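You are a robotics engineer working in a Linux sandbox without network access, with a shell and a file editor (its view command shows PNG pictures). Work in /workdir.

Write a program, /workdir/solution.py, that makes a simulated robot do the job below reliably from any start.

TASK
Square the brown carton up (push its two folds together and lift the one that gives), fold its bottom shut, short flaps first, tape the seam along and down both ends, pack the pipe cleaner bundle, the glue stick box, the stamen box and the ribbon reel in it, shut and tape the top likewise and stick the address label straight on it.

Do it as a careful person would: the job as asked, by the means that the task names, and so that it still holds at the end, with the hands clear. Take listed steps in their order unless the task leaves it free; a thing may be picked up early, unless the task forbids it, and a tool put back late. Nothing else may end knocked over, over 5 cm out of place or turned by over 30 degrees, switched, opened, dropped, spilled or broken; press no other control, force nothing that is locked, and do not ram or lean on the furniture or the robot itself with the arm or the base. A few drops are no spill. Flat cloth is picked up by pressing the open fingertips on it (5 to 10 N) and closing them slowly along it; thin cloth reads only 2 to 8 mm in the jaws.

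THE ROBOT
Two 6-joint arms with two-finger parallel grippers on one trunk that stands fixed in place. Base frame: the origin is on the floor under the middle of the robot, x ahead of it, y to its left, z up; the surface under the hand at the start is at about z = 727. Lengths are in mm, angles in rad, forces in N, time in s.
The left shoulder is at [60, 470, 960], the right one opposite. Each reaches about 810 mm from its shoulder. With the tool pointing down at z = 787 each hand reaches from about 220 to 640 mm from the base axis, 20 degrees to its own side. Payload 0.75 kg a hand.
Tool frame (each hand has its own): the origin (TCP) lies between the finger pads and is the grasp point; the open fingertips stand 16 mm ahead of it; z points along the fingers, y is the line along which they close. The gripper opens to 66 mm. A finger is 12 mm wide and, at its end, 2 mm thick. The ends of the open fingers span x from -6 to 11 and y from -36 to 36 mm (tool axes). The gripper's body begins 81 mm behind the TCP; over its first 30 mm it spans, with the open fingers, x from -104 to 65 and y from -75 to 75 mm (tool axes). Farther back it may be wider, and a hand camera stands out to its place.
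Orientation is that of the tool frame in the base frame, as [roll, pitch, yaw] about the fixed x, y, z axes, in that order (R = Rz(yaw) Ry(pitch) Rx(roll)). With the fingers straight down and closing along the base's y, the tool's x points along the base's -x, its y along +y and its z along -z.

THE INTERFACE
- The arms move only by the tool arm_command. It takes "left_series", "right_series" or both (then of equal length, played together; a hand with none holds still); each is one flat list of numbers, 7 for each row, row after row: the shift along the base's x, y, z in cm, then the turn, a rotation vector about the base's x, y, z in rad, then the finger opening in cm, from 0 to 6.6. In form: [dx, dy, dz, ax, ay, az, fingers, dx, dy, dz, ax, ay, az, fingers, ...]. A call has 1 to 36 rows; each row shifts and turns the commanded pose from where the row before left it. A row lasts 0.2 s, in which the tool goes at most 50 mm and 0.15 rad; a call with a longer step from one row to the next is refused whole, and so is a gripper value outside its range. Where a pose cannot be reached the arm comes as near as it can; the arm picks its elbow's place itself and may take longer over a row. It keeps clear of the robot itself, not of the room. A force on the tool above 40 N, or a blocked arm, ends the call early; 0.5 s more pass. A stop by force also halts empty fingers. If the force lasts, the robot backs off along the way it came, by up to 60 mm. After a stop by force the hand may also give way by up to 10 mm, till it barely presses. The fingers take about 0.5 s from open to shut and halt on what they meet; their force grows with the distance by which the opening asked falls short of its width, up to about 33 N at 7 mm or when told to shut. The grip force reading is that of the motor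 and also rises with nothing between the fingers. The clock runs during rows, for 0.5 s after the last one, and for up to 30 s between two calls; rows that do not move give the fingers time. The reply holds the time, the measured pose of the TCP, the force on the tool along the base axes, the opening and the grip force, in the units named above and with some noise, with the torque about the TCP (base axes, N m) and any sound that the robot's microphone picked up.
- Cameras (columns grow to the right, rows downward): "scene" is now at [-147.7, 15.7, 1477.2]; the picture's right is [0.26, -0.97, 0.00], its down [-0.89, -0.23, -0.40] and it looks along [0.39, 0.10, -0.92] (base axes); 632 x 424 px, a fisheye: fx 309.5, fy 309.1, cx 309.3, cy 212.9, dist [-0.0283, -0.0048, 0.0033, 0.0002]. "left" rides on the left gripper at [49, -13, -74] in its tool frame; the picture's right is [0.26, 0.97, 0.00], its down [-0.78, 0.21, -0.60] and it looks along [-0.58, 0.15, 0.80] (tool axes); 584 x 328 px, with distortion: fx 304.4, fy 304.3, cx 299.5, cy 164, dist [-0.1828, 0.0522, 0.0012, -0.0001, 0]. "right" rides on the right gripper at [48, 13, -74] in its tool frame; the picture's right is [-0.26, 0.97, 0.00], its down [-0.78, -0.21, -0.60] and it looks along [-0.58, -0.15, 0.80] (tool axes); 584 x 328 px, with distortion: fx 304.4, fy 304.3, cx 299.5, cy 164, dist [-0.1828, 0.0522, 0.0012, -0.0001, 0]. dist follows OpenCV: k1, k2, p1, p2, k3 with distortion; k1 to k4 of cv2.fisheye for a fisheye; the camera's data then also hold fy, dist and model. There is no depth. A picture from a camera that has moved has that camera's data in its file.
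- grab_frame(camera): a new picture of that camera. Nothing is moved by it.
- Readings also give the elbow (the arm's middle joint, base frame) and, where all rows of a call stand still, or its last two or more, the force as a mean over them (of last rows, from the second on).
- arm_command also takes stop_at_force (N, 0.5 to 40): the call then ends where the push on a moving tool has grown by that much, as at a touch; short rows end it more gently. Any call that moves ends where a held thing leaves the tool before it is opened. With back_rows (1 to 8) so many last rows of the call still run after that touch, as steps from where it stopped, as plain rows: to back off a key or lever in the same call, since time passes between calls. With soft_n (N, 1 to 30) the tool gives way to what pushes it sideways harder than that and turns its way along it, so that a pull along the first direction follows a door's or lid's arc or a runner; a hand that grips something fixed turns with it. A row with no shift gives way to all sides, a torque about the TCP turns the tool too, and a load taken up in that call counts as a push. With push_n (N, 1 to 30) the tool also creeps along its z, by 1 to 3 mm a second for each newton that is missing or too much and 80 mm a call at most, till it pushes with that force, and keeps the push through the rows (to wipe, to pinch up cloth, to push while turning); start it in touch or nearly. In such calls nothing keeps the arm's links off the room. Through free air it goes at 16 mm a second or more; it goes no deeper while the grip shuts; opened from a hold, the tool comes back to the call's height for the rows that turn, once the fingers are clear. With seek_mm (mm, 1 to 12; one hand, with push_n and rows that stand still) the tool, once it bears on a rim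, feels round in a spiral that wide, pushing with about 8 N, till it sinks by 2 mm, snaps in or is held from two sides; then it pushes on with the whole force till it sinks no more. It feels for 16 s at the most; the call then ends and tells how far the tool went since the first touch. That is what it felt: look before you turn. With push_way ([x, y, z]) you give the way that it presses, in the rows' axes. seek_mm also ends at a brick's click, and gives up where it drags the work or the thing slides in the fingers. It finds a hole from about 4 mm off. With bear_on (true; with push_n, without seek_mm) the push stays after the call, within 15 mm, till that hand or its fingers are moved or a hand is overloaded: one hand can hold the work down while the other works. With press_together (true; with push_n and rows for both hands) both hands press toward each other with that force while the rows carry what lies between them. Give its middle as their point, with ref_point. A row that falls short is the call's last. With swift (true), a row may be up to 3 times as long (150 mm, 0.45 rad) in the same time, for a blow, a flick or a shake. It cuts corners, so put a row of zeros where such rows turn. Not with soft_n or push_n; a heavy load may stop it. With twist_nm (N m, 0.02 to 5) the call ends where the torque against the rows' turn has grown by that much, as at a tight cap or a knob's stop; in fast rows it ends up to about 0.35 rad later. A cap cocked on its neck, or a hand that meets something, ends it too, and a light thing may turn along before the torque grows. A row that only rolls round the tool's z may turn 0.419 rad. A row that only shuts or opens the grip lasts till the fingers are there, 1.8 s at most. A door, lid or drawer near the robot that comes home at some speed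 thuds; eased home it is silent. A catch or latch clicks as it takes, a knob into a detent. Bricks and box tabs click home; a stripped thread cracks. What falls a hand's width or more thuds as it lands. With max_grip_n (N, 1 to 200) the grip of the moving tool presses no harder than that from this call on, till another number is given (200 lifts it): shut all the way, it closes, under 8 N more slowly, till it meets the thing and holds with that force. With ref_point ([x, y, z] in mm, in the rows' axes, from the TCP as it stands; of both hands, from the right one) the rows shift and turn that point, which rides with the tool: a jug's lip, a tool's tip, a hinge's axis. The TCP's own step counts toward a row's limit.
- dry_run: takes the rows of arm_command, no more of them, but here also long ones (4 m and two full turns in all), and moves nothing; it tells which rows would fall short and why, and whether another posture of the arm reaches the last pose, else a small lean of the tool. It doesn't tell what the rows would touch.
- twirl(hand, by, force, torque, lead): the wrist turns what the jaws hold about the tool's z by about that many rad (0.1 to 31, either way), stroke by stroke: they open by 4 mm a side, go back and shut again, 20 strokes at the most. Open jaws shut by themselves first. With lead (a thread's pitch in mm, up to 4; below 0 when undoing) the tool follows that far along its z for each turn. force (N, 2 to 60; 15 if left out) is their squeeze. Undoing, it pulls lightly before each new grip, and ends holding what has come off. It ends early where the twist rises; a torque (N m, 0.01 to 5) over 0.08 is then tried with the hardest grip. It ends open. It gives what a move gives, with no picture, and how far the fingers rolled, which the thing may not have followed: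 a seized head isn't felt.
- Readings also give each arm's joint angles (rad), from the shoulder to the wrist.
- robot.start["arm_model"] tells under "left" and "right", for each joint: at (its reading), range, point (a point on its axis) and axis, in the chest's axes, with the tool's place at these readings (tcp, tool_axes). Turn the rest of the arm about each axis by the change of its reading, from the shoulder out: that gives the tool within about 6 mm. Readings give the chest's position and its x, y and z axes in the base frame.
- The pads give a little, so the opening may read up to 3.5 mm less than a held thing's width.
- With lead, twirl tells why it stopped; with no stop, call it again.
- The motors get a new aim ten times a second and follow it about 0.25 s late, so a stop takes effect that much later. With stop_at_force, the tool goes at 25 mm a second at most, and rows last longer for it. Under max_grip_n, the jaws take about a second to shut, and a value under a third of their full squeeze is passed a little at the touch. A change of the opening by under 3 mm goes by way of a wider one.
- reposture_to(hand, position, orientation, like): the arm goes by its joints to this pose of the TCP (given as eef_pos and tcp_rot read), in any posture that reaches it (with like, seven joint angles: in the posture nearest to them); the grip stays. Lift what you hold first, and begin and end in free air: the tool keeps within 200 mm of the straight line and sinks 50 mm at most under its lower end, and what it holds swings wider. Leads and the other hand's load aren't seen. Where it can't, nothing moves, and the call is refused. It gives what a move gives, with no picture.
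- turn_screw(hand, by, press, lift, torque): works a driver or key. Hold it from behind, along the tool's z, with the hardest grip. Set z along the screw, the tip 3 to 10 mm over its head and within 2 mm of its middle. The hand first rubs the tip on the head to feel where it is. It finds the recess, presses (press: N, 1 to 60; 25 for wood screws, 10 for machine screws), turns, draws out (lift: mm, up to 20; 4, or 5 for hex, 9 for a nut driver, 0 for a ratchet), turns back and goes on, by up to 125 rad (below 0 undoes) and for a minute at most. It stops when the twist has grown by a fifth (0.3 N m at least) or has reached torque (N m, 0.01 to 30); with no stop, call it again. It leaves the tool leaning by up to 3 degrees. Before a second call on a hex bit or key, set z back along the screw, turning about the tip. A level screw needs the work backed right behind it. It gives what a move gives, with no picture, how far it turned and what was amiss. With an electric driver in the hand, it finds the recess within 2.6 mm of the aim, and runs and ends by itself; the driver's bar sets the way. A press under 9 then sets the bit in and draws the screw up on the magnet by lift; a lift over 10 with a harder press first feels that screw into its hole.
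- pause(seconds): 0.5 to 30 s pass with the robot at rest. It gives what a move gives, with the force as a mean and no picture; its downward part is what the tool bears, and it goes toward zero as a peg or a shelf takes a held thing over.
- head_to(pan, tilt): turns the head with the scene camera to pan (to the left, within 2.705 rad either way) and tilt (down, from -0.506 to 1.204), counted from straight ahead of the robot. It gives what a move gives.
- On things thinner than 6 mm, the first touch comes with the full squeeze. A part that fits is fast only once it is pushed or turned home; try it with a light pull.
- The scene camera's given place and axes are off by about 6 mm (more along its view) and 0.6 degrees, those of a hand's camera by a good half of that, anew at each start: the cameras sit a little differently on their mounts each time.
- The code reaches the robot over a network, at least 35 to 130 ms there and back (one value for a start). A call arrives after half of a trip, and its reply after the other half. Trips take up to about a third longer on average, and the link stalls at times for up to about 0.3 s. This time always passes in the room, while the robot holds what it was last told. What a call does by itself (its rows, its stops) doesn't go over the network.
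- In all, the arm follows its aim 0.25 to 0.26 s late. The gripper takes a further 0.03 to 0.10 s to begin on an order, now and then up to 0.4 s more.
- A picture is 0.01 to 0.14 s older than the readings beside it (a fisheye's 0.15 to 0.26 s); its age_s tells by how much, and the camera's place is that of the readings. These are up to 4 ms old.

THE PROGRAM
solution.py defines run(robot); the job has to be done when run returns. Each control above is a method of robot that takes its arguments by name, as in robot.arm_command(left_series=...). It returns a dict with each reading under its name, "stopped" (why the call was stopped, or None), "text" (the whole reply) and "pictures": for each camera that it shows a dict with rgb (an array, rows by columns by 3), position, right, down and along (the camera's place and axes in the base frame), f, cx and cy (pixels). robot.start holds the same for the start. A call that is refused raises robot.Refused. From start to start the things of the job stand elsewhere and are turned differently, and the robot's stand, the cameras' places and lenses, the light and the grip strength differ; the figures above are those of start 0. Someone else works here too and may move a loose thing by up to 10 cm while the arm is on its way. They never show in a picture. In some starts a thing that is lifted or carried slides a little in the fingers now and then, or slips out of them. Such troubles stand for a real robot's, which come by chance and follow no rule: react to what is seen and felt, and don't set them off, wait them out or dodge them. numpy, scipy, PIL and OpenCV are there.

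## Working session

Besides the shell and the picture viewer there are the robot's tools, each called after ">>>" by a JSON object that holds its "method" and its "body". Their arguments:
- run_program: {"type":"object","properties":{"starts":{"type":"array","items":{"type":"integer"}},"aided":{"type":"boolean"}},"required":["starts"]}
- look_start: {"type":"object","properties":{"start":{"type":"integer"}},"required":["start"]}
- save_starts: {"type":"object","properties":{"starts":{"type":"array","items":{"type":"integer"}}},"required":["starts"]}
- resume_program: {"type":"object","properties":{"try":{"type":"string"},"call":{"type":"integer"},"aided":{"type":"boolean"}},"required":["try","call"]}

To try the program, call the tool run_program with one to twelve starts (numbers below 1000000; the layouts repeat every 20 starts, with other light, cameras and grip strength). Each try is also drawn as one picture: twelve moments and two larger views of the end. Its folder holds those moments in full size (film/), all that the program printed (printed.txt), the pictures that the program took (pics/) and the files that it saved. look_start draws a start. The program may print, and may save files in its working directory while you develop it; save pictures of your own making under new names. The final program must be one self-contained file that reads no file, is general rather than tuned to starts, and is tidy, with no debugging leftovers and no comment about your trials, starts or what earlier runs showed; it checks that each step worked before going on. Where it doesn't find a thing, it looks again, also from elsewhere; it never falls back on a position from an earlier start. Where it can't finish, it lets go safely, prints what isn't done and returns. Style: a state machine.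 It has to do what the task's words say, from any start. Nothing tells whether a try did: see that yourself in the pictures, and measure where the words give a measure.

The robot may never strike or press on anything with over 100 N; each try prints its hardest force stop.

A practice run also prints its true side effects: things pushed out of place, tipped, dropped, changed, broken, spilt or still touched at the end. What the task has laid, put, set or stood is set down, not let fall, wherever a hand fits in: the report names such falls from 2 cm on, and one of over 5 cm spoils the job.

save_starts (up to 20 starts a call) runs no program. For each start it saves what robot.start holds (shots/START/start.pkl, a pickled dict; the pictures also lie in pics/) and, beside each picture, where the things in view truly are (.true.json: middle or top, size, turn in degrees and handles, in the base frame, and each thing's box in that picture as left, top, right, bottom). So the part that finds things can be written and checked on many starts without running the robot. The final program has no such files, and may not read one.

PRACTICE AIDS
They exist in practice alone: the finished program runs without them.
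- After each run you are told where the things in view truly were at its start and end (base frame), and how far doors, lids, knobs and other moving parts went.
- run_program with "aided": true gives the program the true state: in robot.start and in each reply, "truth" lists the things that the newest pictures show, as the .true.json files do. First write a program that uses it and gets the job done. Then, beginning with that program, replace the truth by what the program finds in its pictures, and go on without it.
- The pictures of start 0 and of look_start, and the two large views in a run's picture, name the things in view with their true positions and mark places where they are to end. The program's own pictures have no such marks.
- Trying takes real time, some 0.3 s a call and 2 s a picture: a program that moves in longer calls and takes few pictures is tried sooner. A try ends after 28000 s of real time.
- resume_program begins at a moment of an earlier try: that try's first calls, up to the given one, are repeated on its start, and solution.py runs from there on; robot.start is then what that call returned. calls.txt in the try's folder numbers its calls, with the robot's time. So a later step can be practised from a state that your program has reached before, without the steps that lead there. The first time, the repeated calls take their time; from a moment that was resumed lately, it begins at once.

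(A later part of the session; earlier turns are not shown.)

```bash
cd /workdir/dev; cat src/10_base.py src/20_rig.py
```

```text
"""Set up, tape, pack, shut and label a carton with two arms.

The job is a state machine (class Job). Every state looks before it acts and
checks its result; one that fails is tried again a few times. Lengths are in
mm and forces in N. Joint angles are in rad, all other angles in degrees.
"""
import copy
import itertools
import math
from collections import Counter, namedtuple

import cv2
import numpy as np
from scipy.optimize import least_squares
from scipy.spatial.transform import Rotation


class Trouble(Exception):
    """A step did not work."""


class OutOfReach(Trouble):
    """An arm cannot take a pose."""


class Stopped(Trouble):
    """The robot ended a move early."""


# ---------------------------------------------------------------- geometry

X, Y, Z = np.eye(3)
ZERO = np.zeros(3)
Pose = namedtuple("Pose", "p R grip", defaults=(None,))


def vec(*values):
    return np.array(values, float)


def norm(v):
    return float(np.linalg.norm(v))


def unit(v):
    return np.asarray(v, float) / norm(v)


def sin(degrees):
    return math.sin(math.radians(degrees))


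def cos(degrees):
    return math.cos(math.radians(degrees))


def rx(a):
    return np.array([[1, 0, 0], [0, cos(a), -sin(a)], [0, sin(a), cos(a)]])


def ry(a):
    return np.array([[cos(a), 0, sin(a)], [0, 1, 0], [-sin(a), 0, cos(a)]])


def rz(a):
    return np.array([[cos(a), -sin(a), 0], [sin(a), cos(a), 0], [0, 0, 1]])


def rotvec(matrix):
    return Rotation.from_matrix(matrix).as_rotvec()


def rotmat(vector):
    return cv2.Rodrigues(np.array(vector, float))[0]


def orthogonal(columns):
    u, _, v = np.linalg.svd(np.array(columns, float).T)
    return u @ v


def heading_of(v):
    return math.degrees(math.atan2(v[1], v[0]))


def wrap(angle, period=360):
    return (angle + period / 2) % period - period / 2


def at_height(point, z):
    return vec(point[0], point[1], z)


def lattice(*ranges):
    return np.array(list(itertools.product(*ranges)), float)


def aim(heading, pitch, roll=0):
    """Tool axes for fingers that point to a heading, by pitch below level.
    With no roll the hand's camera is underneath and the jaws close sideways."""
    return rz(heading) @ ry(pitch + 90) @ rz(roll)


def reach(point, axes, grip=None, part=(0, 0, 16)):
    """The pose that brings a part of the hand, by default its tip, to a point."""
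    return Pose(np.asarray(point, float) - axes @ part, axes, grip)


def carried(pose, start, end):
    """A pose that rides along with a body from one place to another."""
    turn = end.R @ start.R.T
    return Pose(end.p + turn @ (pose.p - start.p), turn @ pose.R, pose.grip)


def shifted(pose, shift, grip=None):
    return Pose(pose.p + shift, pose.R, pose.grip if grip is None else grip)


# -------------------------------------------------------------------- arms

HANDS = ("left", "right")
SIDE = {"left": 1, "right": -1}
OPEN = 66
UPPER_ARM, FOREARM, HAND, CRANK = 305.94, 300.0, 199.8, 11.247
LONGEST = 593                    # from shoulder to wrist, with the elbow still bent enough
JOINT_RANGE = np.array([[-3.054, 3.054], [-1.815, 1.262], [0.035, 3.106],
                        [-3.054, 3.054], [-1.833, 2.199], [-3.054, 3.054]])
JOINT_STIFFNESS = vec(43, 265, 227, 78, 37, 10.4) * 1000
JOINT_FRICTION = vec(2.5, 3.7, 6, 3, 4.3, 2.7) / 1000
FRICTION_PER_SAG = vec(0, 0.52, 0.2, 0.2, 0, 0.3)
SAG_PER_LEVER = np.array([[0, 0, 0, 0], [11.6, 13, 0.6, 0], [0, 6, 2, 0],
                          [0, 0, 8, 0], [0, 0, 6.5, 0], [0, 0, 0, -3]]) / 1000
HAND_BODY = np.vstack([lattice((-26, 23), range(-75, 76, 30), (-80, -105)),
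                       lattice((65,), (-22, 22), (-72, -110)),
                       lattice((-101,), (-21, 21), (-96,)), lattice((-111,), (-21, 21), (-117, -135)),
                       lattice((-25, 25), (-28, 28), (-200,))])
FINGER = np.vstack([lattice((-5, 11), (-1, 4), (17,)), lattice((-10, 20), (1, 17), (-20,)),
                    lattice((-15, 29), (3, 27), (-50,)), lattice((-5, 29), (4, 28), (-75,))])
NOTHING = np.zeros((0, 3))


def hand_points(pose, cargo=NOTHING):
    """Points on the outside of a hand, and of what it holds."""
    finger = FINGER + Y * (OPEN if pose.grip is None else pose.grip) / 2
    finger = np.linspace(finger[:-4], finger[4:], 4).reshape(-1, 3)
    return pose.p + np.vstack([finger, finger * (1, -1, 1), HAND_BODY, cargo]) @ pose.R.T


class Arm:
    """One arm's kinematics and calibration, and what it was last told."""

    def __init__(self, name, shoulder):
        side = SIDE[name]
        self.name = name
        self.shoulder = shoulder
        self.signs = vec(-side, 1, 1, -side, 1, -side)
        self.offset = np.zeros(6)        # true joint angles less their readings
        self.mount = None                # the hand camera's pose in the tool frame
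        self.readings = np.zeros(6)
        self.drive = np.zeros(6)         # the way each joint last turned, -1 to 1
        self.command, self.goal = None, Pose(ZERO, np.eye(3), OPEN)
        self.trims = 0
        self.push = ZERO
        self.carry()

    def carry(self, cargo=NOTHING, weight=0.0, middle=ZERO, tip=(0, 0, 16)):
        """Set the load: its outline, weight and middle, and the point of it that presses."""
        self.cargo, self.weight, self.middle, self.tip = cargo, weight, middle, vec(*tip)

    @property
    def loaded(self):
        return len(self.cargo) > 0

    def chain(self, joints):
        """Joint axes, a point on each of them, and the tool's axes."""
        q = np.degrees(joints * self.signs)
        base = rz(q[0])
        elbow = self.shoulder + base @ ry(q[1] + CRANK) @ Z * UPPER_ARM
        fore = base @ ry(q[1] + q[2] - 90)
        wrist = elbow + fore[:, 0] * FOREARM
        hand = fore @ rx(q[3]) @ ry(q[4])
        axes = np.array([Z, base[:, 1], base[:, 1], fore[:, 0], hand[:, 1], hand[:, 0]])
        points = np.array([self.shoulder, self.shoulder, elbow, wrist, wrist, wrist])
        return axes * self.signs[:, None], points, hand @ rx(q[5]) @ ry(90)

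    def forward(self, joints):
        _, points, tool = self.chain(joints)
        return Pose(points[-1] + tool[:, 2] * HAND, tool)

    def stretch(self, pose):
        return norm(pose.p - pose.R[:, 2] * HAND - self.shoulder)

    def inverse(self, pose, near=None, bend=1):
        """Joint angles for a pose: nearest to near, else with the wrist bent forward (1) or back."""
        wrist = pose.p - pose.R[:, 2] * HAND - self.shoulder
        span = norm(wrist)
        if not 100 < span < UPPER_ARM + FOREARM - 1:
            raise OutOfReach(f"the {self.name} arm does not reach {pose.p.round()}")
        rise = math.acos((UPPER_ARM**2 + span**2 - FOREARM**2) / (2 * UPPER_ARM * span))
        crook = math.acos((UPPER_ARM**2 + FOREARM**2 - span**2) / (2 * UPPER_ARM * FOREARM))
        swing = heading_of(wrist)
        lift = math.degrees(math.acos(wrist[2] / span) - rise) - CRANK
        elbow = 180 - math.degrees(crook) + CRANK
        m = (rz(swing) @ ry(lift + elbow - 90)).T @ pose.R @ ry(-90)
        ways = [self.signs * [*np.radians([swing, lift, elbow]),
                              math.atan2(s * m[1, 0], -s * m[2, 0]),
                              s * math.acos(np.clip(m[0, 0], -1, 1)),
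                              math.atan2(s * m[0, 1], s * m[0, 2])] for s in (bend, -bend)]
        return ways[0] if near is None else min(ways, key=lambda q: abs(q - near).max())

    def slack(self, joints):
        read = joints - self.offset
        return min((read - JOINT_RANGE[:, 0]).min(), (JOINT_RANGE[:, 1] - read).min())

    def can_reach(self, *poses, stretch=LONGEST):
        return all(110 < self.stretch(pose) < stretch and self.slack(self.inverse(pose)) > 0.06
                   for pose in poses)

    def pose(self):
        return self.forward(self.readings + self.offset)

    def lead(self, joints, drive, push):
        """How far the soft joints have to be told beyond the angles wanted, to
        make up for their sag and friction and for the load, and to push."""
        axes, points, tool = self.chain(joints)
        links = np.array([(points[2] - points[0]) / UPPER_ARM,
                          (points[3] - points[2]) / FOREARM, tool[:, 2], tool[:, 0]])
        levers = np.outer(axes[:, 1], links[:, 0]) - np.outer(axes[:, 0], links[:, 1])
        sag = (levers * SAG_PER_LEVER).sum(1)
        friction = JOINT_FRICTION + abs(sag) * FRICTION_PER_SAG
        tcp = points[-1] + tool[:, 2] * HAND
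        torque = (np.cross(axes, tcp + tool @ self.tip - points) @ push
                  + np.cross(axes, tcp + tool @ self.middle - points) @ Z * self.weight)
        return 0.85 * friction * drive - sag + torque / JOINT_STIFFNESS

    def resync(self):
        """Work out from the readings what the arm is being told."""
        self.push, self.trims, self.goal = ZERO, 0, self.pose()._replace(grip=self.goal.grip)
        self.command = self.forward(self.readings + self.lead(self.readings, self.drive, ZERO))

    def trim(self):
        """After a move through free air, learn from what is left of the way."""
        gain = max(0.3, 0.9 / (1 + self.trims))
        now = self.pose()
        self.trims += 1
        self.command = Pose(self.command.p + gain * (now.p - self.goal.p),
                            rotmat(gain * rotvec(now.R @ self.goal.R.T)) @ self.command.R)

    def row(self, pose, joints, before, push):
        """The row of arm_command that takes the hand one step on, to a true pose."""
        self.drive = np.clip(self.drive + (joints - before) / 0.004, -1, 1)
        told = self.forward(joints - self.offset + self.lead(joints, self.drive, push))
        shift, turn = told.p - self.command.p, rotvec(told.R @ self.command.R.T)
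        shift *= 49 / max(49, norm(shift))
        turn *= 0.148 / max(0.148, norm(turn))
        self.command = Pose(self.command.p + shift, rotmat(turn) @ self.command.R)
        self.goal, self.push = pose, push
        return [float(v) for v in (*shift / 10, *turn, min(pose.grip / 10, 6.6))]

    def points(self, pose):
        """Points on the hand, on what it holds and under the forearm."""
        axes, joints, _ = self.chain(self.inverse(pose))
        forearm = np.linspace(joints[2], joints[3], 8)[2:, None] + np.outer((-28, 28), axes[1]) - 28 * Z
        return np.vstack([hand_points(pose, self.cargo), *forearm])

    def lowest(self, pose):
        return hand_points(pose, self.cargo)[:, 2].min()

    def leaned(self, pose):
        """A pose, leant by up to 12 degrees about its tip if it is at the edge of reach."""
        tip = pose.p + 16 * pose.R[:, 2]
        for _ in range(52):
            if self.stretch(pose) < LONGEST:
                break
            turn = rotmat(0.004 * unit(np.cross(pose.R[:, 2], tip - self.shoulder)))
            pose = reach(tip, turn @ pose.R, pose.grip)
        return pose

    def raised(self, pose, level):
        """A pose lifted till the hand is above a level, and drawn in if that is out of reach."""
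        pose = shifted(pose, Z * max(0, level - self.lowest(pose)))
        while self.stretch(pose) > LONGEST:
            wrist = pose.p - pose.R[:, 2] * HAND
            pose = shifted(pose, 4 * unit(at_height(self.shoulder + 240 * X - wrist, 0)))
        return pose

    def swing(self, start, target, count, bend):
        """Poses to a target with the wrist's joints turning evenly and the wrist on a
        straight line, raised where the hand would dip under its two ends."""
        first, last = self.inverse(start, self.readings), self.inverse(target, bend=bend)
        poses = []
        for share in np.linspace(0, 1, count + 1)[1:]:
            ends = ((1 - share, start), (share, target))
            axes = self.forward(first + share * (last - first)).R
            wrist = sum(k * (end.p - end.R[:, 2] * HAND) for k, end in ends)
            joints = self.inverse(Pose(wrist + axes[:, 2] * HAND, axes))
            joints[3:] = (first + share * (last - first))[3:]
            floor = sum(k * self.lowest(end) for k, end in ends) - 3
            while (self.lowest(pose := self.forward(joints)._replace(grip=target.grip)) < floor
                   and joints[1] > -1.5):
                joints[1] -= 0.01
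            poses.append(pose)
        return poses
# ----------------------------------------------------------------- cameras

# Colours as log(red / green), log(blue / green) and log(green / the table's green).
PALETTE = [("brown", 0.2, -0.32, 0.0), ("brown", 0.2, -0.28, -0.7), ("orange", 0.42, -0.78, -0.2),
           ("slate", -0.22, 0.21, -0.4), ("blue", -0.42, 0.34, -0.2), ("blue", -0.8, 0.42, -0.2),
           ("pale", -0.2, 0.16, 0.35), ("lilac", 0.11, 0.24, 0.1), ("pink", 0.27, 0.11, 0.1),
           ("red", 0.8, 0.1, -0.7), ("white", 0.0, 0.0, 0.5), ("dark", -0.04, 0.04, -0.6),
           ("green", -0.3, -0.15, -0.3)]


class Camera:
    """A picture with the place and the lens of the camera that took it."""

    def __init__(self, picture):
        self.p = vec(*picture["position"])
        self.R = orthogonal([picture["right"], picture["down"], picture["along"]])
        self.given = Pose(self.p, self.R)
        self.focal = vec(picture["f"], picture["fy"])
        self.centre = vec(picture["cx"], picture["cy"])
        self.lens = vec(*picture["dist"])
        self.fisheye = picture["model"] == "fisheye"
        self.rgb = np.asarray(picture["rgb"], np.float32)
        self.clear = np.ones(self.rgb.shape[:2], np.float32)   # 0 where the robot is in the way
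        smooth = cv2.GaussianBlur(self.rgb, (0, 0), 0.7)
        self.slopes = np.dstack(np.gradient(smooth[..., ::2], axis=(1, 0)))
        logs = np.log(smooth + 8)
        tint = np.dstack([logs[..., 0] - logs[..., 1], logs[..., 2] - logs[..., 1], logs[..., 1]])
        brown = (abs(tint[..., 0] - 0.2) < 0.13) & (abs(tint[..., 1] + 0.32) < 0.14)
        usual = np.median(tint[brown], axis=0) if brown.mean() > 0.03 else vec(0.2, -0.32, 4.9)
        self.tint = (tint - usual + PALETTE[0][1:]).astype(np.float32)
        self.classes = np.argmin([((self.tint - entry[1:]) ** 2) @ (1, 1, 0.03)
                                  for entry in PALETTE], axis=0)

    def colour(self, names):
        """1 where the picture has one of these colours, else 0."""
        return np.float32([entry[0] in names.split() for entry in PALETTE])[self.classes] * self.clear

    def placed(self, position, axes):
        other = copy.copy(self)
        other.p, other.R = position, axes
        return other

    def project(self, points):
        v = (np.asarray(points, float) - self.p) @ self.R
        k = self.lens
        if self.fisheye:
            r = np.hypot(v[..., 0], v[..., 1]) + 1e-9
            t = np.arctan2(r, v[..., 2])
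            flat = v[..., :2] * (t * np.polyval([*k[::-1], 1], t * t) / r)[..., None]
        else:
            depth = np.maximum(v[..., 2], 0.3 * np.hypot(v[..., 0], v[..., 1]) + 1e-9)
            x, y = v[..., 0] / depth, v[..., 1] / depth
            r2 = x * x + y * y
            scale = 1 + r2 * (k[0] + r2 * (k[1] + r2 * k[4]))
            flat = np.stack([x * scale + 2 * k[2] * x * y + k[3] * (r2 + 2 * x * x),
                             y * scale + 2 * k[3] * x * y + k[2] * (r2 + 2 * y * y)], -1)
        return flat * self.focal + self.centre

    def hide(self, corners):
        """Mark what a convex body covers in the picture."""
        points = np.linspace(corners[:, None], corners[None], 7).reshape(-1, 3)
        v = (points - self.p) @ self.R
        points = points[v[:, 2] > 0.45 * np.hypot(v[:, 0], v[:, 1])]
        if len(points):
            hull = cv2.convexHull(self.project(points).astype(np.int32))
            cv2.fillConvexPoly(self.clear, hull, 0)
            cv2.polylines(self.clear, [hull], True, 0, 3 if self.fisheye else 21)


def sample(image, pixels):
    """The image's values at any array of pixel positions; zero outside it."""
    pixels = np.asarray(pixels, np.float32)
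    count = pixels[..., 0].size
    grid = np.resize(pixels, (count // 1024 + 1, min(count, 1024), 2))
    values = cv2.remap(image, grid, None, cv2.INTER_LINEAR)
    return values.reshape(-1, *image.shape[2:])[:count].reshape(*pixels.shape[:-1],
                                                                *image.shape[2:])


# ------------------------------------------------------------------- robot

PLATFORM = lattice((-100, 176), (-610, 610), (770, 828))          # the slab that the arms stand on
BALL = np.array([unit(v) for v in itertools.product((-1, 0, 1), repeat=3) if sum(map(abs, v)) % 2])


class Rig:
    """The robot, moved by where its hands truly are."""

    def __init__(self, robot):
        self.robot = robot
        self.reply = robot.start
        self.heard = []
        self.scene_shift, self.scene_turn = ZERO, np.eye(3)
        chest = vec(*self.reply["chest position"]).round()
        self.arms = {hand: Arm(hand, chest + (60, 470 * SIDE[hand], 0)) for hand in HANDS}
        self.take(self.reply)
        for hand, arm in self.arms.items():
            arm.resync()
            camera = Camera(robot.start["pictures"][hand])
            arm.mount = Pose((camera.p - arm.goal.p) @ arm.goal.R, arm.goal.R.T @ camera.R)

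    def take(self, reply):
        self.reply = reply
        for hand, arm in self.arms.items():
            arm.readings = np.delete(vec(*reply[hand + "_joint angles"]), 2)
        for line in reply.get("text", "").splitlines():
            if line.startswith("heard:"):
                self.heard += line[6:].replace(",", " ").split()

    def width(self, hand):
        return self.reply[hand + "_grip_width"]

    def miss(self, hand):
        """From where a hand's tip was sent to where it is."""
        arm = self.arms[hand]
        now = arm.pose()
        return now.p - arm.goal.p + (now.R - arm.goal.R) @ arm.tip

    def move(self, paths, step=35, turn=0.11, rows=1, hold=0, push=None, trim=False, **options):
        """Lead hands through poses on straight lines, by step mm and turn rad a row
        at most. push gives the force that a hand builds up on the way."""
        paths = {hand: [way] if isinstance(way, Pose) else way for hand, way in paths.items()}
        plans = self._divide(paths, step, turn, rows)
        steps = {}
        for hand, plan in plans.items():
            arm = self.arms[hand]
            joints = [arm.inverse(arm.goal, arm.readings)]
            for pose in plan:
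                joints.append(arm.inverse(pose, joints[-1]))
                if arm.slack(joints[-1]) < min(0.02, arm.slack(joints[0])):
                    raise OutOfReach(f"the {hand} arm would run into a joint's stop")
            force = (push or {}).get(hand, arm.push)
            forces = np.linspace(arm.push, force, len(plan) + 1)[1:]
            steps[hand] = list(zip(plan, joints[1:], joints, forces))
            steps[hand] += [(plan[-1], joints[-1], joints[-1], force)] * hold
        for start in range(0, max(map(len, steps.values())), 36):
            series = {hand + "_series": [v for s in some[start:start + 36]
                                         for v in self.arms[hand].row(*s)]
                      for hand, some in steps.items()}
            self.take(self.robot.arm_command(**series, **options))
            if self.reply["stopped"]:
                for hand in paths:
                    self.arms[hand].resync()
                raise Stopped(self.reply["stopped"])
        if trim:
            for hand in paths:
                self.arms[hand].trim()

    def _divide(self, paths, step, turn, rows):
        """One pose a row for each hand, all hands passing their n-th pose together."""
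        plans = {hand: [self.arms[hand].goal] for hand in paths}
        for n in range(max(map(len, paths.values()))):
            legs = {hand: (plans[hand][-1], way[min(n, len(way) - 1)])
                    for hand, way in paths.items()}
            count = math.ceil(max(max(rows, norm(b.p - a.p) / step, norm(rotvec(b.R @ a.R.T)) / turn)
                                  for a, b in legs.values()))
            for hand, (a, b) in legs.items():
                grip = a.grip if b.grip is None else b.grip
                about = rotvec(b.R @ a.R.T)
                plans[hand] += [Pose(a.p + k * (b.p - a.p), rotmat(k * about) @ a.R, grip)
                                for k in np.linspace(0, 1, count + 1)[1:]]
        return {hand: list(map(self.arms[hand].leaned, plan[1:])) for hand, plan in plans.items()}

    def travel(self, targets, bend=1, pace=0.125, **options):
        """Bring hands to other postures through free air."""
        arms = {hand: self.arms[hand] for hand in targets}
        count = 1
        for hand, arm in arms.items():
            way = [arm.goal] + arm.swing(arm.goal, targets[hand], 8, bend)
            for a, b in zip(way, way[1:]):
                count = max(count, 8 * norm(rotvec(b.R @ a.R.T)) / pace,
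                            8 * norm(b.p - a.p) / (330 * pace))
            change = arm.inverse(targets[hand], bend=bend) - arm.readings
            count = max(count, abs(change).max() / (1.5 * pace))
        self.move({hand: arm.swing(arm.goal, targets[hand], math.ceil(count), bend)
                   for hand, arm in arms.items()}, step=48, turn=0.145, trim=True, **options)

    def lower(self, hand, pose, force=0):
        """Bring a hand down on something, slowly at the end, and press on it."""
        self.move({hand: shifted(pose, Z * 10)}, step=16)
        self.move({hand: pose}, rows=4 + round(force / 3), push={hand: -force * Z})

    def release(self, hand, by):
        """Stop pressing, and open the jaws a little."""
        arm = self.arms[hand]
        arm.carry()
        self.move({hand: arm.goal._replace(grip=min(OPEN, self.width(hand) + by))}, hold=3,
                  push={hand: ZERO})

    def back_off(self, hand, distance):
        goal = self.arms[hand].goal
        self.move({hand: shifted(goal, -distance * goal.R[:, 2])}, step=20, push={hand: ZERO})

    def locate(self, name, camera, readings=None):
        """The camera put where it truly was when its arm had these readings."""
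        if name == "scene":
            return camera.placed(camera.given.p + self.scene_shift, self.scene_turn @ camera.given.R)
        arm = self.arms[name]
        tool = arm.forward((arm.readings if readings is None else readings) + arm.offset)
        return camera.placed(tool.p + tool.R @ arm.mount.p, tool.R @ arm.mount.R)

    def picture(self, name):
        """A new picture, with the camera where it truly is and the robot masked out."""
        camera = self.locate(name, Camera(self.robot.grab_frame(camera=name)["pictures"][name]))
        for y in np.linspace(-0.9, 0.9, 10):
            camera.hide(PLATFORM * (1, 0.1, 1) + Y * y * PLATFORM[-1, 1])
        for hand, arm in self.arms.items():
            tool = arm.pose()
            for side in (1, -1):
                finger = (FINGER + Y * self.width(hand) / 2) * (1, side, 1)
                camera.hide(tool.p + finger @ tool.R.T)
            if hand != name:
                camera.hide(tool.p + HAND_BODY @ tool.R.T)
                joints = arm.chain(arm.readings + arm.offset)[1]
                for ends in (joints[1:3], joints[2:4]):
                    camera.hide((ends[:, None] + 42 * BALL).reshape(-1, 3))
        return camera
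```

```bash
cd /workdir/dev; cat src/80_job.py src/60_tape.py
```

```text
# ------------------------------------------------------------------ the job

FOLDING_YAW, TAPING_YAW = 3, 44
# Poses (x, y, z, heading, pitch, roll) that show the table to the hands' cameras in many postures.
CALIBRATION_VIEWS = {
    "left": [(280, 100, 880, -105, 35, 0), (400, 100, 880, -60, 75, 90), (280, -20, 1000, -30, 35, 180),
             (280, 100, 940, -60, 90, 0), (460, 40, 940, -105, 15, -135), (460, 100, 940, -90, 15, 135),
             (280, 40, 1000, -105, 55, -135), (340, -20, 880, -30, 35, 0)],
    "right": [(460, -360, 880, 105, 75, -45), (340, -300, 880, 90, 90, 45), (280, -300, 1000, 60, 55, 90),
              (400, -420, 940, 90, 15, 135), (460, -420, 880, 30, 35, 180), (460, -300, 940, 90, 15, -135),
              (340, -420, 1000, 60, 35, 180), (460, -300, 880, 30, 90, 90)]}
MOST_FAILURES, MOST_STEPS = 5, 120


class Job:
    """The state machine. Each state is a method that gives the name of the next one.
    After a failure it goes on with self.state, which a state may set for that case."""

    def __init__(self, robot):
        self.rig = Rig(robot)
        self.bench = Bench(self.rig)
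        self.handler, self.folder = Handler(self.bench), Folder(self.bench)
        self.taper, self.labeller = Taper(self.bench), Labeller(self.bench)
        self.state = "survey"
        self.done, self.failures = Counter(), Counter()
        self.loose = list(ITEMS)
        self.to_do = ["square the carton up", "shut and tape its bottom", "pack the items",
                      "shut and tape its top", "stick the label on straight"]

    def run(self):
        for _ in range(MOST_STEPS):
            state = self.state
            if self.attempt(state, lambda: setattr(self, "state", getattr(self, state)())):
                self.done[state] += 1
            else:
                self.failures[state] += 1
                self.let_go()
            if self.state is None or self.failures[state] >= MOST_FAILURES:
                break
        self.attempt("park", self.bench.park)
        print("Not done: " + "; ".join(self.to_do) if self.to_do else "The job is done.")

    def attempt(self, name, action, *arguments):
        try:
            action(*arguments)
        except (Trouble, self.rig.robot.Refused) as trouble:
            print(f"{name}: {trouble}")
            return False
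        return True

    def let_go(self):
        """Stop pressing, put back what the hands hold, and draw them away."""
        self.attempt("let go", lambda: self.rig.move({hand: arm.goal for hand, arm in self.rig.arms.items()},
                                                     rows=4, push=RELAXED))
        for hand in HANDS:
            self.attempt("let go", self.free_hand, hand)

    def free_hand(self, hand):
        arm = self.rig.arms[hand]
        if not arm.loaded or self.rig.width(hand) < 12:
            self.rig.release(hand, 6)
        elif arm.weight < 1:
            self.handler.put_back(hand)
        else:
            self.taper.put_back()
        self.rig.back_off(hand, 50)

    def work_place(self, yaw):
        return vec(360, np.clip(self.bench.things["mat"].place[1] + 30, -200, -155), yaw)

    def survey(self):
        """Look at the table from many postures, to learn where the hands truly are."""
        rig, bench = self.rig, self.bench
        bench.turn_head(*HEAD_POSES[0])
        scene = bench.look_for("mat", "flat carton")
        for name in ("label", *ITEMS):
            bench.spot(name, [scene])
        shots = [Shot("scene", scene, None)]
        for views in zip(*CALIBRATION_VIEWS.values()):
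            rig.travel({hand: Pose(vec(*view[:3]), aim(*view[3:]), OPEN)
                        for hand, view in zip(HANDS, views)}, hold=1)
            shots += [Shot(hand, rig.picture(hand), rig.arms[hand].readings) for hand in HANDS]
        if min(calibrate(rig, shots, list(bench.things.values())).values()) < 120:
            raise Trouble("the cameras do not agree on the table")
        bench.look_for("tape gun", "label")
        return "make_room"

    def clear(self, camera, zones=()):
        """Move one item that is in the zones, or that no hand could pick up beside the
        open carton. False if none was moved."""
        opened = Carton(self.work_place(FOLDING_YAW), False, {"near": -50, "far": -50})
        work = [Block(self.work_place(yaw), (HALF_WIDTH + 8, HALF_LENGTH + 8), 900)
                for yaw in np.linspace(FOLDING_YAW, TAPING_YAW, 3)]

        def handy(item):
            return gap(item.footprint(), work) > 8 and any(self.handler.grasps(item, opened.blocks()))

        return any(self.handler.shift(item.name, camera, zones, handy)
                   for item in map(self.bench.things.get, self.loose)
                   if gap(item.footprint(), zones) < 8 or not handy(item))

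    def make_room(self):
        """Drag the flat carton to where both hands reach its folds."""
        camera = self.bench.look_for(*ITEMS)
        place = self.bench.see_flat(camera)
        if self.done["make_room"] > 14:
            return "square"
        drag = self.folder.plan_drag(place) if self.folder.hindrance(place) else None
        if self.clear(camera, squaring_room(place, dragged(place, *drag) if drag else place)):
            return "make_room"
        if drag:
            self.folder.drag(place, *drag)
            return "make_room"
        return "square"

    def square(self):
        bench = self.bench
        flat = bench.carton is None
        self.state = "make_room" if flat else "check_square"
        tube = Tube(bench.things["flat carton"].place, 2) if flat else bench.carton
        self.folder.square(tube, (0, 1, -1, 2, -2)[self.failures["square"]])
        bench.things.pop("flat carton", None)
        bench.carton = Tube(tube.place, 90)
        return "check_square"

    def check_square(self):
        self.folder.stand_by()
        self.bench.see_tube()
        return "square" if self.bench.carton.angle < (75 if self.done["square"] < 3 else 68) else "stand_up"

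    def see_carton(self, swing=0):
        self.folder.stand_by()
        return self.bench.see_carton(swing)

    def stand_up(self):
        """Stand the squared carton up at the work place, its bottom on top. It is held
        lightly as it turns, or it would fold flat again."""
        if self.clear(self.bench.look_for(*ITEMS)):
            return "stand_up"
        self.folder.stand_by()
        self.bench.see_tube()
        self.folder.carry(Carton(self.work_place(FOLDING_YAW), True), 55, (90, 180),
                          rolling_force=6, offset=28)
        return "check_standing"

    def check_standing(self):
        try:
            self.see_carton()
        except Trouble:
            self.bench.carton = Tube(self.work_place(FOLDING_YAW) - 75 * Y, 90)
            self.state = "check_square"
            raise
        self.to_do.pop(0)
        return "fold_short_flaps"

    def fold_short_flaps(self):
        self.see_carton()
        self.folder.fold_short_flaps()
        return "fold_long_flaps"

    def fold_long_flaps(self):
        self.see_carton(swing=16)
        self.folder.fold_long_flaps()
        return "crease_long_flaps"

    def crease_long_flaps(self):
        self.see_carton(swing=16)
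        self.folder.crease_long_flaps()
        return "turn_for_taping"

    def turn_for_taping(self):
        self.see_carton(swing=16)
        carton = self.bench.carton
        goal = Carton(self.work_place(TAPING_YAW), carton.stilts, carton.flaps)
        if (abs(goal.place - carton.place) > (16, 16, 5)).any():
            self.folder.carry(goal, 8, force=8 if carton.stilts else 10)
        return "fetch_gun"

    def fetch_gun(self):
        if self.failures["fetch_gun"] or "tape gun" not in self.bench.things:
            self.bench.look_for("tape gun")
        self.taper.fetch()
        return "tape"

    def tape(self):
        self.state = "check_tape"
        self.bench.see_carton(swing=8)
        self.taper.tape()
        self.taper.put_back()
        return "check_tape"

    def check_tape(self):
        """The tape has to lie along the whole seam and keep the flaps shut."""
        self.folder.stand_by()
        if not self.bench.see_taped():
            self.state = "turn_for_taping"
            raise Trouble("the tape does not cover the seam")
        self.to_do.pop(0)
        return "turn_over" if self.bench.carton.stilts else "stick_label"

    def turn_over(self):
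        self.see_carton()
        self.folder.carry(Carton(self.work_place(FOLDING_YAW), False), 55, (0, 180))
        return "spread_flaps"

    def spread_flaps(self):
        self.see_carton(swing=16)
        if max(self.bench.carton.flaps[name] for name in LONG_FLAP.values()) < -38 + 4 * self.done["spread_flaps"]:
            return "pack"
        self.folder.spread_long_flaps()
        return "spread_flaps"

    def pack(self):
        """Pack the next item, or have the left hand bring it within the right one's reach."""
        camera = self.bench.look_for(*self.loose)
        self.bench.see_carton()
        for _ in self.loose:
            name = self.loose[0]
            grasp = next(self.handler.packing_grasps(self.bench.things[name]), None)
            if grasp:
                self.state = "check_packed"
                self.handler.pack(name, grasp)
                return "check_packed"
            if self.handler.shift(name, camera, (), lambda item: any(self.handler.packing_grasps(item, 6))):
                return "pack"
            self.loose.append(self.loose.pop(0))
        raise Trouble("cannot get any item within the right hand's reach")

    def check_packed(self):
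        if not self.handler.see_packed(self.loose[:1]):
            self.state = "pack"
            raise Trouble(f"the {self.loose[0]} is not in the carton")
        self.loose.pop(0)
        if self.loose:
            return "pack"
        self.to_do.pop(0)
        return "fold_short_flaps"

    def stick_label(self):
        self.bench.look_for("label")
        self.bench.see_carton()
        self.labeller.peel()
        self.state = "check_label"
        self.labeller.stick()
        return "check_label"

    def check_label(self):
        self.bench.park()
        self.state = "stick_label"
        if self.labeller.see_label() < 10:
            self.to_do.pop(0)
        return None


def run(robot):
    Job(robot).run()


# ------------------------------------------------------------------ taping

# The gun's frame here has its origin in the middle of the roller.
ROLLER_HEIGHT, ROLLER = 29, 12.5
GUN_GRIP = Pose(vec(-192, 32.3, -7), aim(0, 48, 180))
GUN_WEIGHT, GUN_MIDDLE = 5, vec(-117, 42, 0)
GUN_OUTLINE = np.array([(*corner, z) for z in (-27, 27) for corner in
                        np.vstack([disc(54, -103, 60)[::3], disc(ROLLER)[::5], oblong(130, 22, -228, 32)])])
END_WALL = HALF_LENGTH + CARD / 2 + ROLLER       # the roller's y on an end wall
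TAIL = 55                                        # how far down the tape goes there


def swivelled(grip, angle, slide=0):
    """A grip on the gun after that has turned between the pads and slid along its handle."""
    return reach(grip.p + 9 * grip.R[:, 2] + X * slide, ry(-angle) @ grip.R, part=9 * Z)


class Taper:
    """Works the tape gun with the right hand, while the left one holds the carton."""

    def __init__(self, bench):
        self.bench, self.rig = bench, bench.rig
        self.grip = GUN_GRIP
        self.home = None
        self.track = self.drift = 0      # where the roller is to run across the seam, and how far it strays

    def hold(self, grip, weight=GUN_WEIGHT):
        self.grip = grip
        outline, middle, roller = ((points - grip.p) @ grip.R for points in (GUN_OUTLINE, GUN_MIDDLE, ZERO))
        self.rig.arms["right"].carry(outline, weight, middle, roller)

    def lying(self, gun, tilt=0, up=0, opening=0):
        """The hand's pose on the gun as it lies, or tilted up on its nose."""
        nose, axes = vec(ROLLER, 0, -ROLLER_HEIGHT), gun.R @ ry(tilt)
        return Pose(gun.p + gun.R @ X * ROLLER + Z * up + axes @ (self.grip.p - nose),
                    axes @ self.grip.R, opening)

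    def rolling(self, y, z, lean, x=0):
        """The hand's pose with the roller at a point over the carton's top, and the
        handle leaning ahead from upright."""
        carton = self.bench.carton
        axes = carton.R @ rx(-lean) @ np.column_stack([-Z, -Y, -X])
        return Pose(carton.at(x, y, z + CARD / 2) + axes @ self.grip.p, axes @ self.grip.R, 0)

    def fetch(self):
        bench, rig = self.bench, self.rig
        gun = bench.things["tape gun"]
        bench.fly({"right": bench.view_from("right", gun.p + gun.R @ (-170, 45, ROLLER_HEIGHT), 290)})
        if not bench.spot(gun.name, [rig.picture("right")],
                          Search(gun.p[:2] + (gun.R @ (-103, 60, 0))[:2], 42, (gun.yaw - 15, gun.yaw + 15), 0.45)):
            raise Trouble("the tape gun is no longer where it was")
        gun, self.grip = bench.things[gun.name], GUN_GRIP
        self.home = self.home or gun
        bench.fly({"right": self.lying(gun, 0, 70, 50)})
        rig.move({"right": self.lying(gun, 0, 40, 50)}, step=15, trim=True)
        rig.move({"right": self.lying(gun, 0, 0, 50)}, step=8)
        rig.move({"right": self.lying(gun)}, hold=4, max_grip_n=200)
        if not 18 < rig.width("right") < 27:
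            raise Trouble("the fingers missed the tape gun's handle")
        del bench.things[gun.name]
        self.hold(GUN_GRIP)
        rig.move({"right": [self.lying(gun, *step) for step in ((12, 0), (25, 0), (25, 25), (45, 60))]}, step=12)
        self.hold(swivelled(GUN_GRIP, 5))

    def put_back(self):
        self.bench.fly({"right": self.lying(self.home, 45, 60)})
        self.rig.move({"right": self.lying(self.home, 0, 30)}, step=15)
        self.rig.move({"right": self.lying(self.home, 0, 3)}, step=4)
        self.hold(self.grip, 1)
        self.rig.move({"right": self.lying(self.home)}, rows=2)
        self.rig.release("right", 28)
        self.bench.things["tape gun"] = self.home
        self.rig.move({"right": self.lying(self.home, 0, 80, None)}, step=20)

    def astride(self, z):
        """The open left hand with a fingertip on each long flap."""
        carton = self.bench.carton
        return reach(carton.at(0, 60, z + CARD / 2), carton.R @ aim(-95, 48), OPEN)

    def aside(self, x, y, z):
        """The shut left hand on the far flap, out of the gun's way."""
        return reach(self.bench.carton.at(x, y, z + CARD / 2), aim(-100, 35, -90), 0)

    def shut_flaps(self):
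        self.bench.fly({"left": self.astride(85)})
        self.rig.move({"left": self.astride(3)}, step=6, push={"left": -12 * Z})
        if self.rig.miss("left")[2] > 9:
            raise Trouble("the flaps do not lie flat")

    def see_roller(self):
        """Show the roller to the left hand's camera, to learn how the gun sits in the jaws."""
        self.rig.move({"right": [self.rolling(-150, 35, 0), self.rolling(-25, 28, 0)]}, step=25, hold=1)
        camera, hand = self.rig.picture("left"), self.rig.arms["right"].pose()
        tape = camera.colour("orange")
        edges = [(vec(a, -ROLLER, side * 24), Z * side) for a in (0, -4, -8) for side in (1, -1)]
        edges += [(vec(ROLLER - 1, -5, z), X) for z in range(-15, 16, 6)]
        points, outward = np.array(edges).transpose(1, 0, 2)

        def agreement(grip):
            inner, outer = (sample(tape, camera.project(
                hand.p + (points + side * np.multiply.outer((0.7, 2, 4), outward) - grip.p) @ grip.R @ hand.R.T))
                for side in (-1, 1))
            return (inner - outer).mean()

        grip = max((swivelled(self.grip, angle, slide) for angle, slide
                    in lattice(np.arange(-9, 9, 0.3), range(-12, 13))), key=agreement)
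        if agreement(grip) > 0.4:
            self.hold(grip)
        self.rig.move({"right": self.rolling(-150, 35, 0)}, step=25)

    def roll(self, force, *steps, **options):
        """Lead the roller along the seam, pressing with a force along y and z. Gives what was heard."""
        rig, axes = self.rig, self.bench.carton.R
        rig.heard.clear()
        rig.move({"right": [self.rolling(*step, self.track - self.drift) for step in steps]},
                 push={"right": axes @ vec(0, *force)}, **options)
        self.drift += 0.7 * ((rig.miss("right") @ axes)[0] - self.drift)
        return rig.heard

    def lay_tail(self, side, start, end, lean):
        """Roll along an end wall, again a little to either side if no tape comes off the roll."""
        wall, middle = side * END_WALL, self.track
        for self.track, force in ((middle, 3.3), (middle + 10, 4.3), (middle - 10, 4.3)):
            self.roll((0, 0), (wall + 7 * side, start, lean), step=8, rows=3)
            self.roll((-side * force, 0), (wall, start, lean), rows=4, hold=1)
            if "rip" in self.roll((-side * force, 0), (wall, end, lean), step=6):
                return True
            self.roll((0, 0), (wall + 7 * side, end, lean), rows=3)
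        return False

    def tape(self):
        """Roll the tape up one end, along the seam and down the other end, and cut it."""
        rig, roll = self.rig, self.roll
        self.track = self.drift = 0
        self.bench.fly({"right": self.rolling(-185, 35, 0)})
        self.shut_flaps()
        self.see_roller()
        roll((0, 0), (-END_WALL - 18, -TAIL, 0), step=20)
        if not self.lay_tail(-1, -TAIL, -3, 0):
            raise Trouble("the tape does not stick to the carton's end")
        roll((0, 0), (-END_WALL, 0, 0), rows=4)
        roll((0, 0), (2 - END_WALL, 17, 0), (-98, 17, 0), step=5)
        roll((0, -7), (-97, ROLLER, 0), rows=6)
        roll((1, -7), (-60, ROLLER, 5), (0, ROLLER, 10), step=7)
        rig.move({"left": self.astride(45)}, step=12, push={"left": ZERO})
        rig.move({"left": shifted(self.astride(55), self.bench.carton.R @ (70, 10, 0), 0)})
        rig.travel({"left": self.aside(55, 20, 40)})
        rig.lower("left", self.aside(55, 20, 2), 12)
        self.track += 3
        roll((1, -7), (50, ROLLER, 25), step=8)
        roll((0.5, -6), (94, ROLLER, 40), step=6)
        roll((0, 0), (102, ROLLER, 45), rows=4)
        roll((0, 0), (END_WALL + 6, ROLLER, 52), step=5)
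        self.lay_tail(1, -10, -TAIL, 55)
        if "snap" not in roll((-3, 0), (END_WALL, -TAIL, 35), step=6):
            roll((-3, 0), (END_WALL + 6, -TAIL, 20), step=6)
        roll((0, 0), (END_WALL + 12, -TAIL, 35), rows=4)
        roll((0, 0), (165, -TAIL, 30), (165, 60, 10), step=20)
        rig.move({"left": self.aside(65, 20, 60)}, step=12, push=RELAXED)
        roll((0, 0), (-190, 80, 0))


# --------------------------------------------------------------- labelling

LABEL_X = 38                                     # the label's place across the carton's top
LABEL_HEADING = -25                              # that of the fingers, from the label's length


class Labeller:
    """Takes the label off its feeder by the end that stands out, and sticks it on."""

    def __init__(self, bench):
        self.bench, self.rig = bench, bench.rig

    def peel(self):
        bench, rig = self.bench, self.rig
        label = bench.things["label"]
        close_by = Search(label.p[:2], 21, (label.yaw - 12, label.yaw + 12), 0.45)
        bench.fly({"left": bench.view_from("left", label.p + 75 * Z, 230)})
        if not bench.spot("label", [rig.picture("left")], close_by):
            raise Trouble("the label is no longer where it was")
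        label = bench.things["label"]

        def jaws(x, z, opening):
            return reach(label.p + label.R @ (x, 0, 75 + z), label.R @ aim(LABEL_HEADING, 14, -90), opening)

        bench.fly({"left": jaws(-85, 25, 30)}, bend=-1)
        rig.move({"left": jaws(-61, 2, 30)}, step=12, trim=True)
        rig.move({"left": jaws(-33, 0, 30)}, step=6)
        rig.move({"left": jaws(-33, 0, 0)}, hold=4, max_grip_n=200)
        rig.move({"left": [jaws(-46, 1, 0), jaws(-76, 3, 0), jaws(-116, 8, 0)]}, step=6)
        rig.move({"left": jaws(-120, 110, 0)}, step=20)
        if bench.spot("label", [rig.picture("scene")], close_by._replace(spread=7, needed=0.7)):
            raise Trouble("the label stayed on its feeder")

    def stick(self):
        rig, carton = self.rig, self.bench.carton

        def jaws(y, z, opening=0):
            return reach(carton.at(LABEL_X, y, z + CARD / 2), carton.R @ aim(LABEL_HEADING - 90, 16, -90), opening)

        def finger(y, z, x=0):
            return reach(carton.at(LABEL_X + x, y, z + CARD / 2), carton.R @ aim(60, 50), 0)

        self.bench.fly({"right": finger(-60, 70)})
        self.bench.fly({"left": jaws(42, 80)}, bend=-1)
        rig.move({"left": jaws(42, 45)}, step=12, trim=True)
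        rig.move({"left": jaws(42, 7), "right": finger(-15, 30)}, step=5)
        rig.lower("right", finger(-15, 4), 6)
        rig.move({"left": jaws(42, 11, 10)}, hold=3)
        rig.move({"left": jaws(80, 11, 10)}, step=5)
        rig.move({"left": jaws(150, 70, 10), "right": finger(-15, 25)}, step=20, push=RELAXED)
        for x, y in ((0, 10), (-15, 35), (15, 35), (15, -20), (-15, -20)):
            rig.move({"right": finger(y, 22, x)}, step=15)
            rig.lower("right", finger(y, 4, x), 6)
            rig.move({"right": finger(y, 22, x)}, step=6, push=RELAXED)

    def see_label(self):
        """By how many degrees the label on the carton is askew."""
        camera = self.bench.see_carton()
        carton = self.bench.carton
        guesses = (Thing("label", at_height(carton.at(LABEL_X + x, 9 + y, 0), carton.place[2] + 90),
                         carton.top[2] + CARD / 2 - 75) for x, y in lattice(*[range(-18, 19, 6)] * 2))
        label = refine(max(guesses, key=lambda guess: guess.match(camera, guess.place, 6)), [camera])
        if label.score < 0.35:
            raise Trouble("the label is not on the carton")
        return abs(wrap(label.yaw - carton.place[2], 90))
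```

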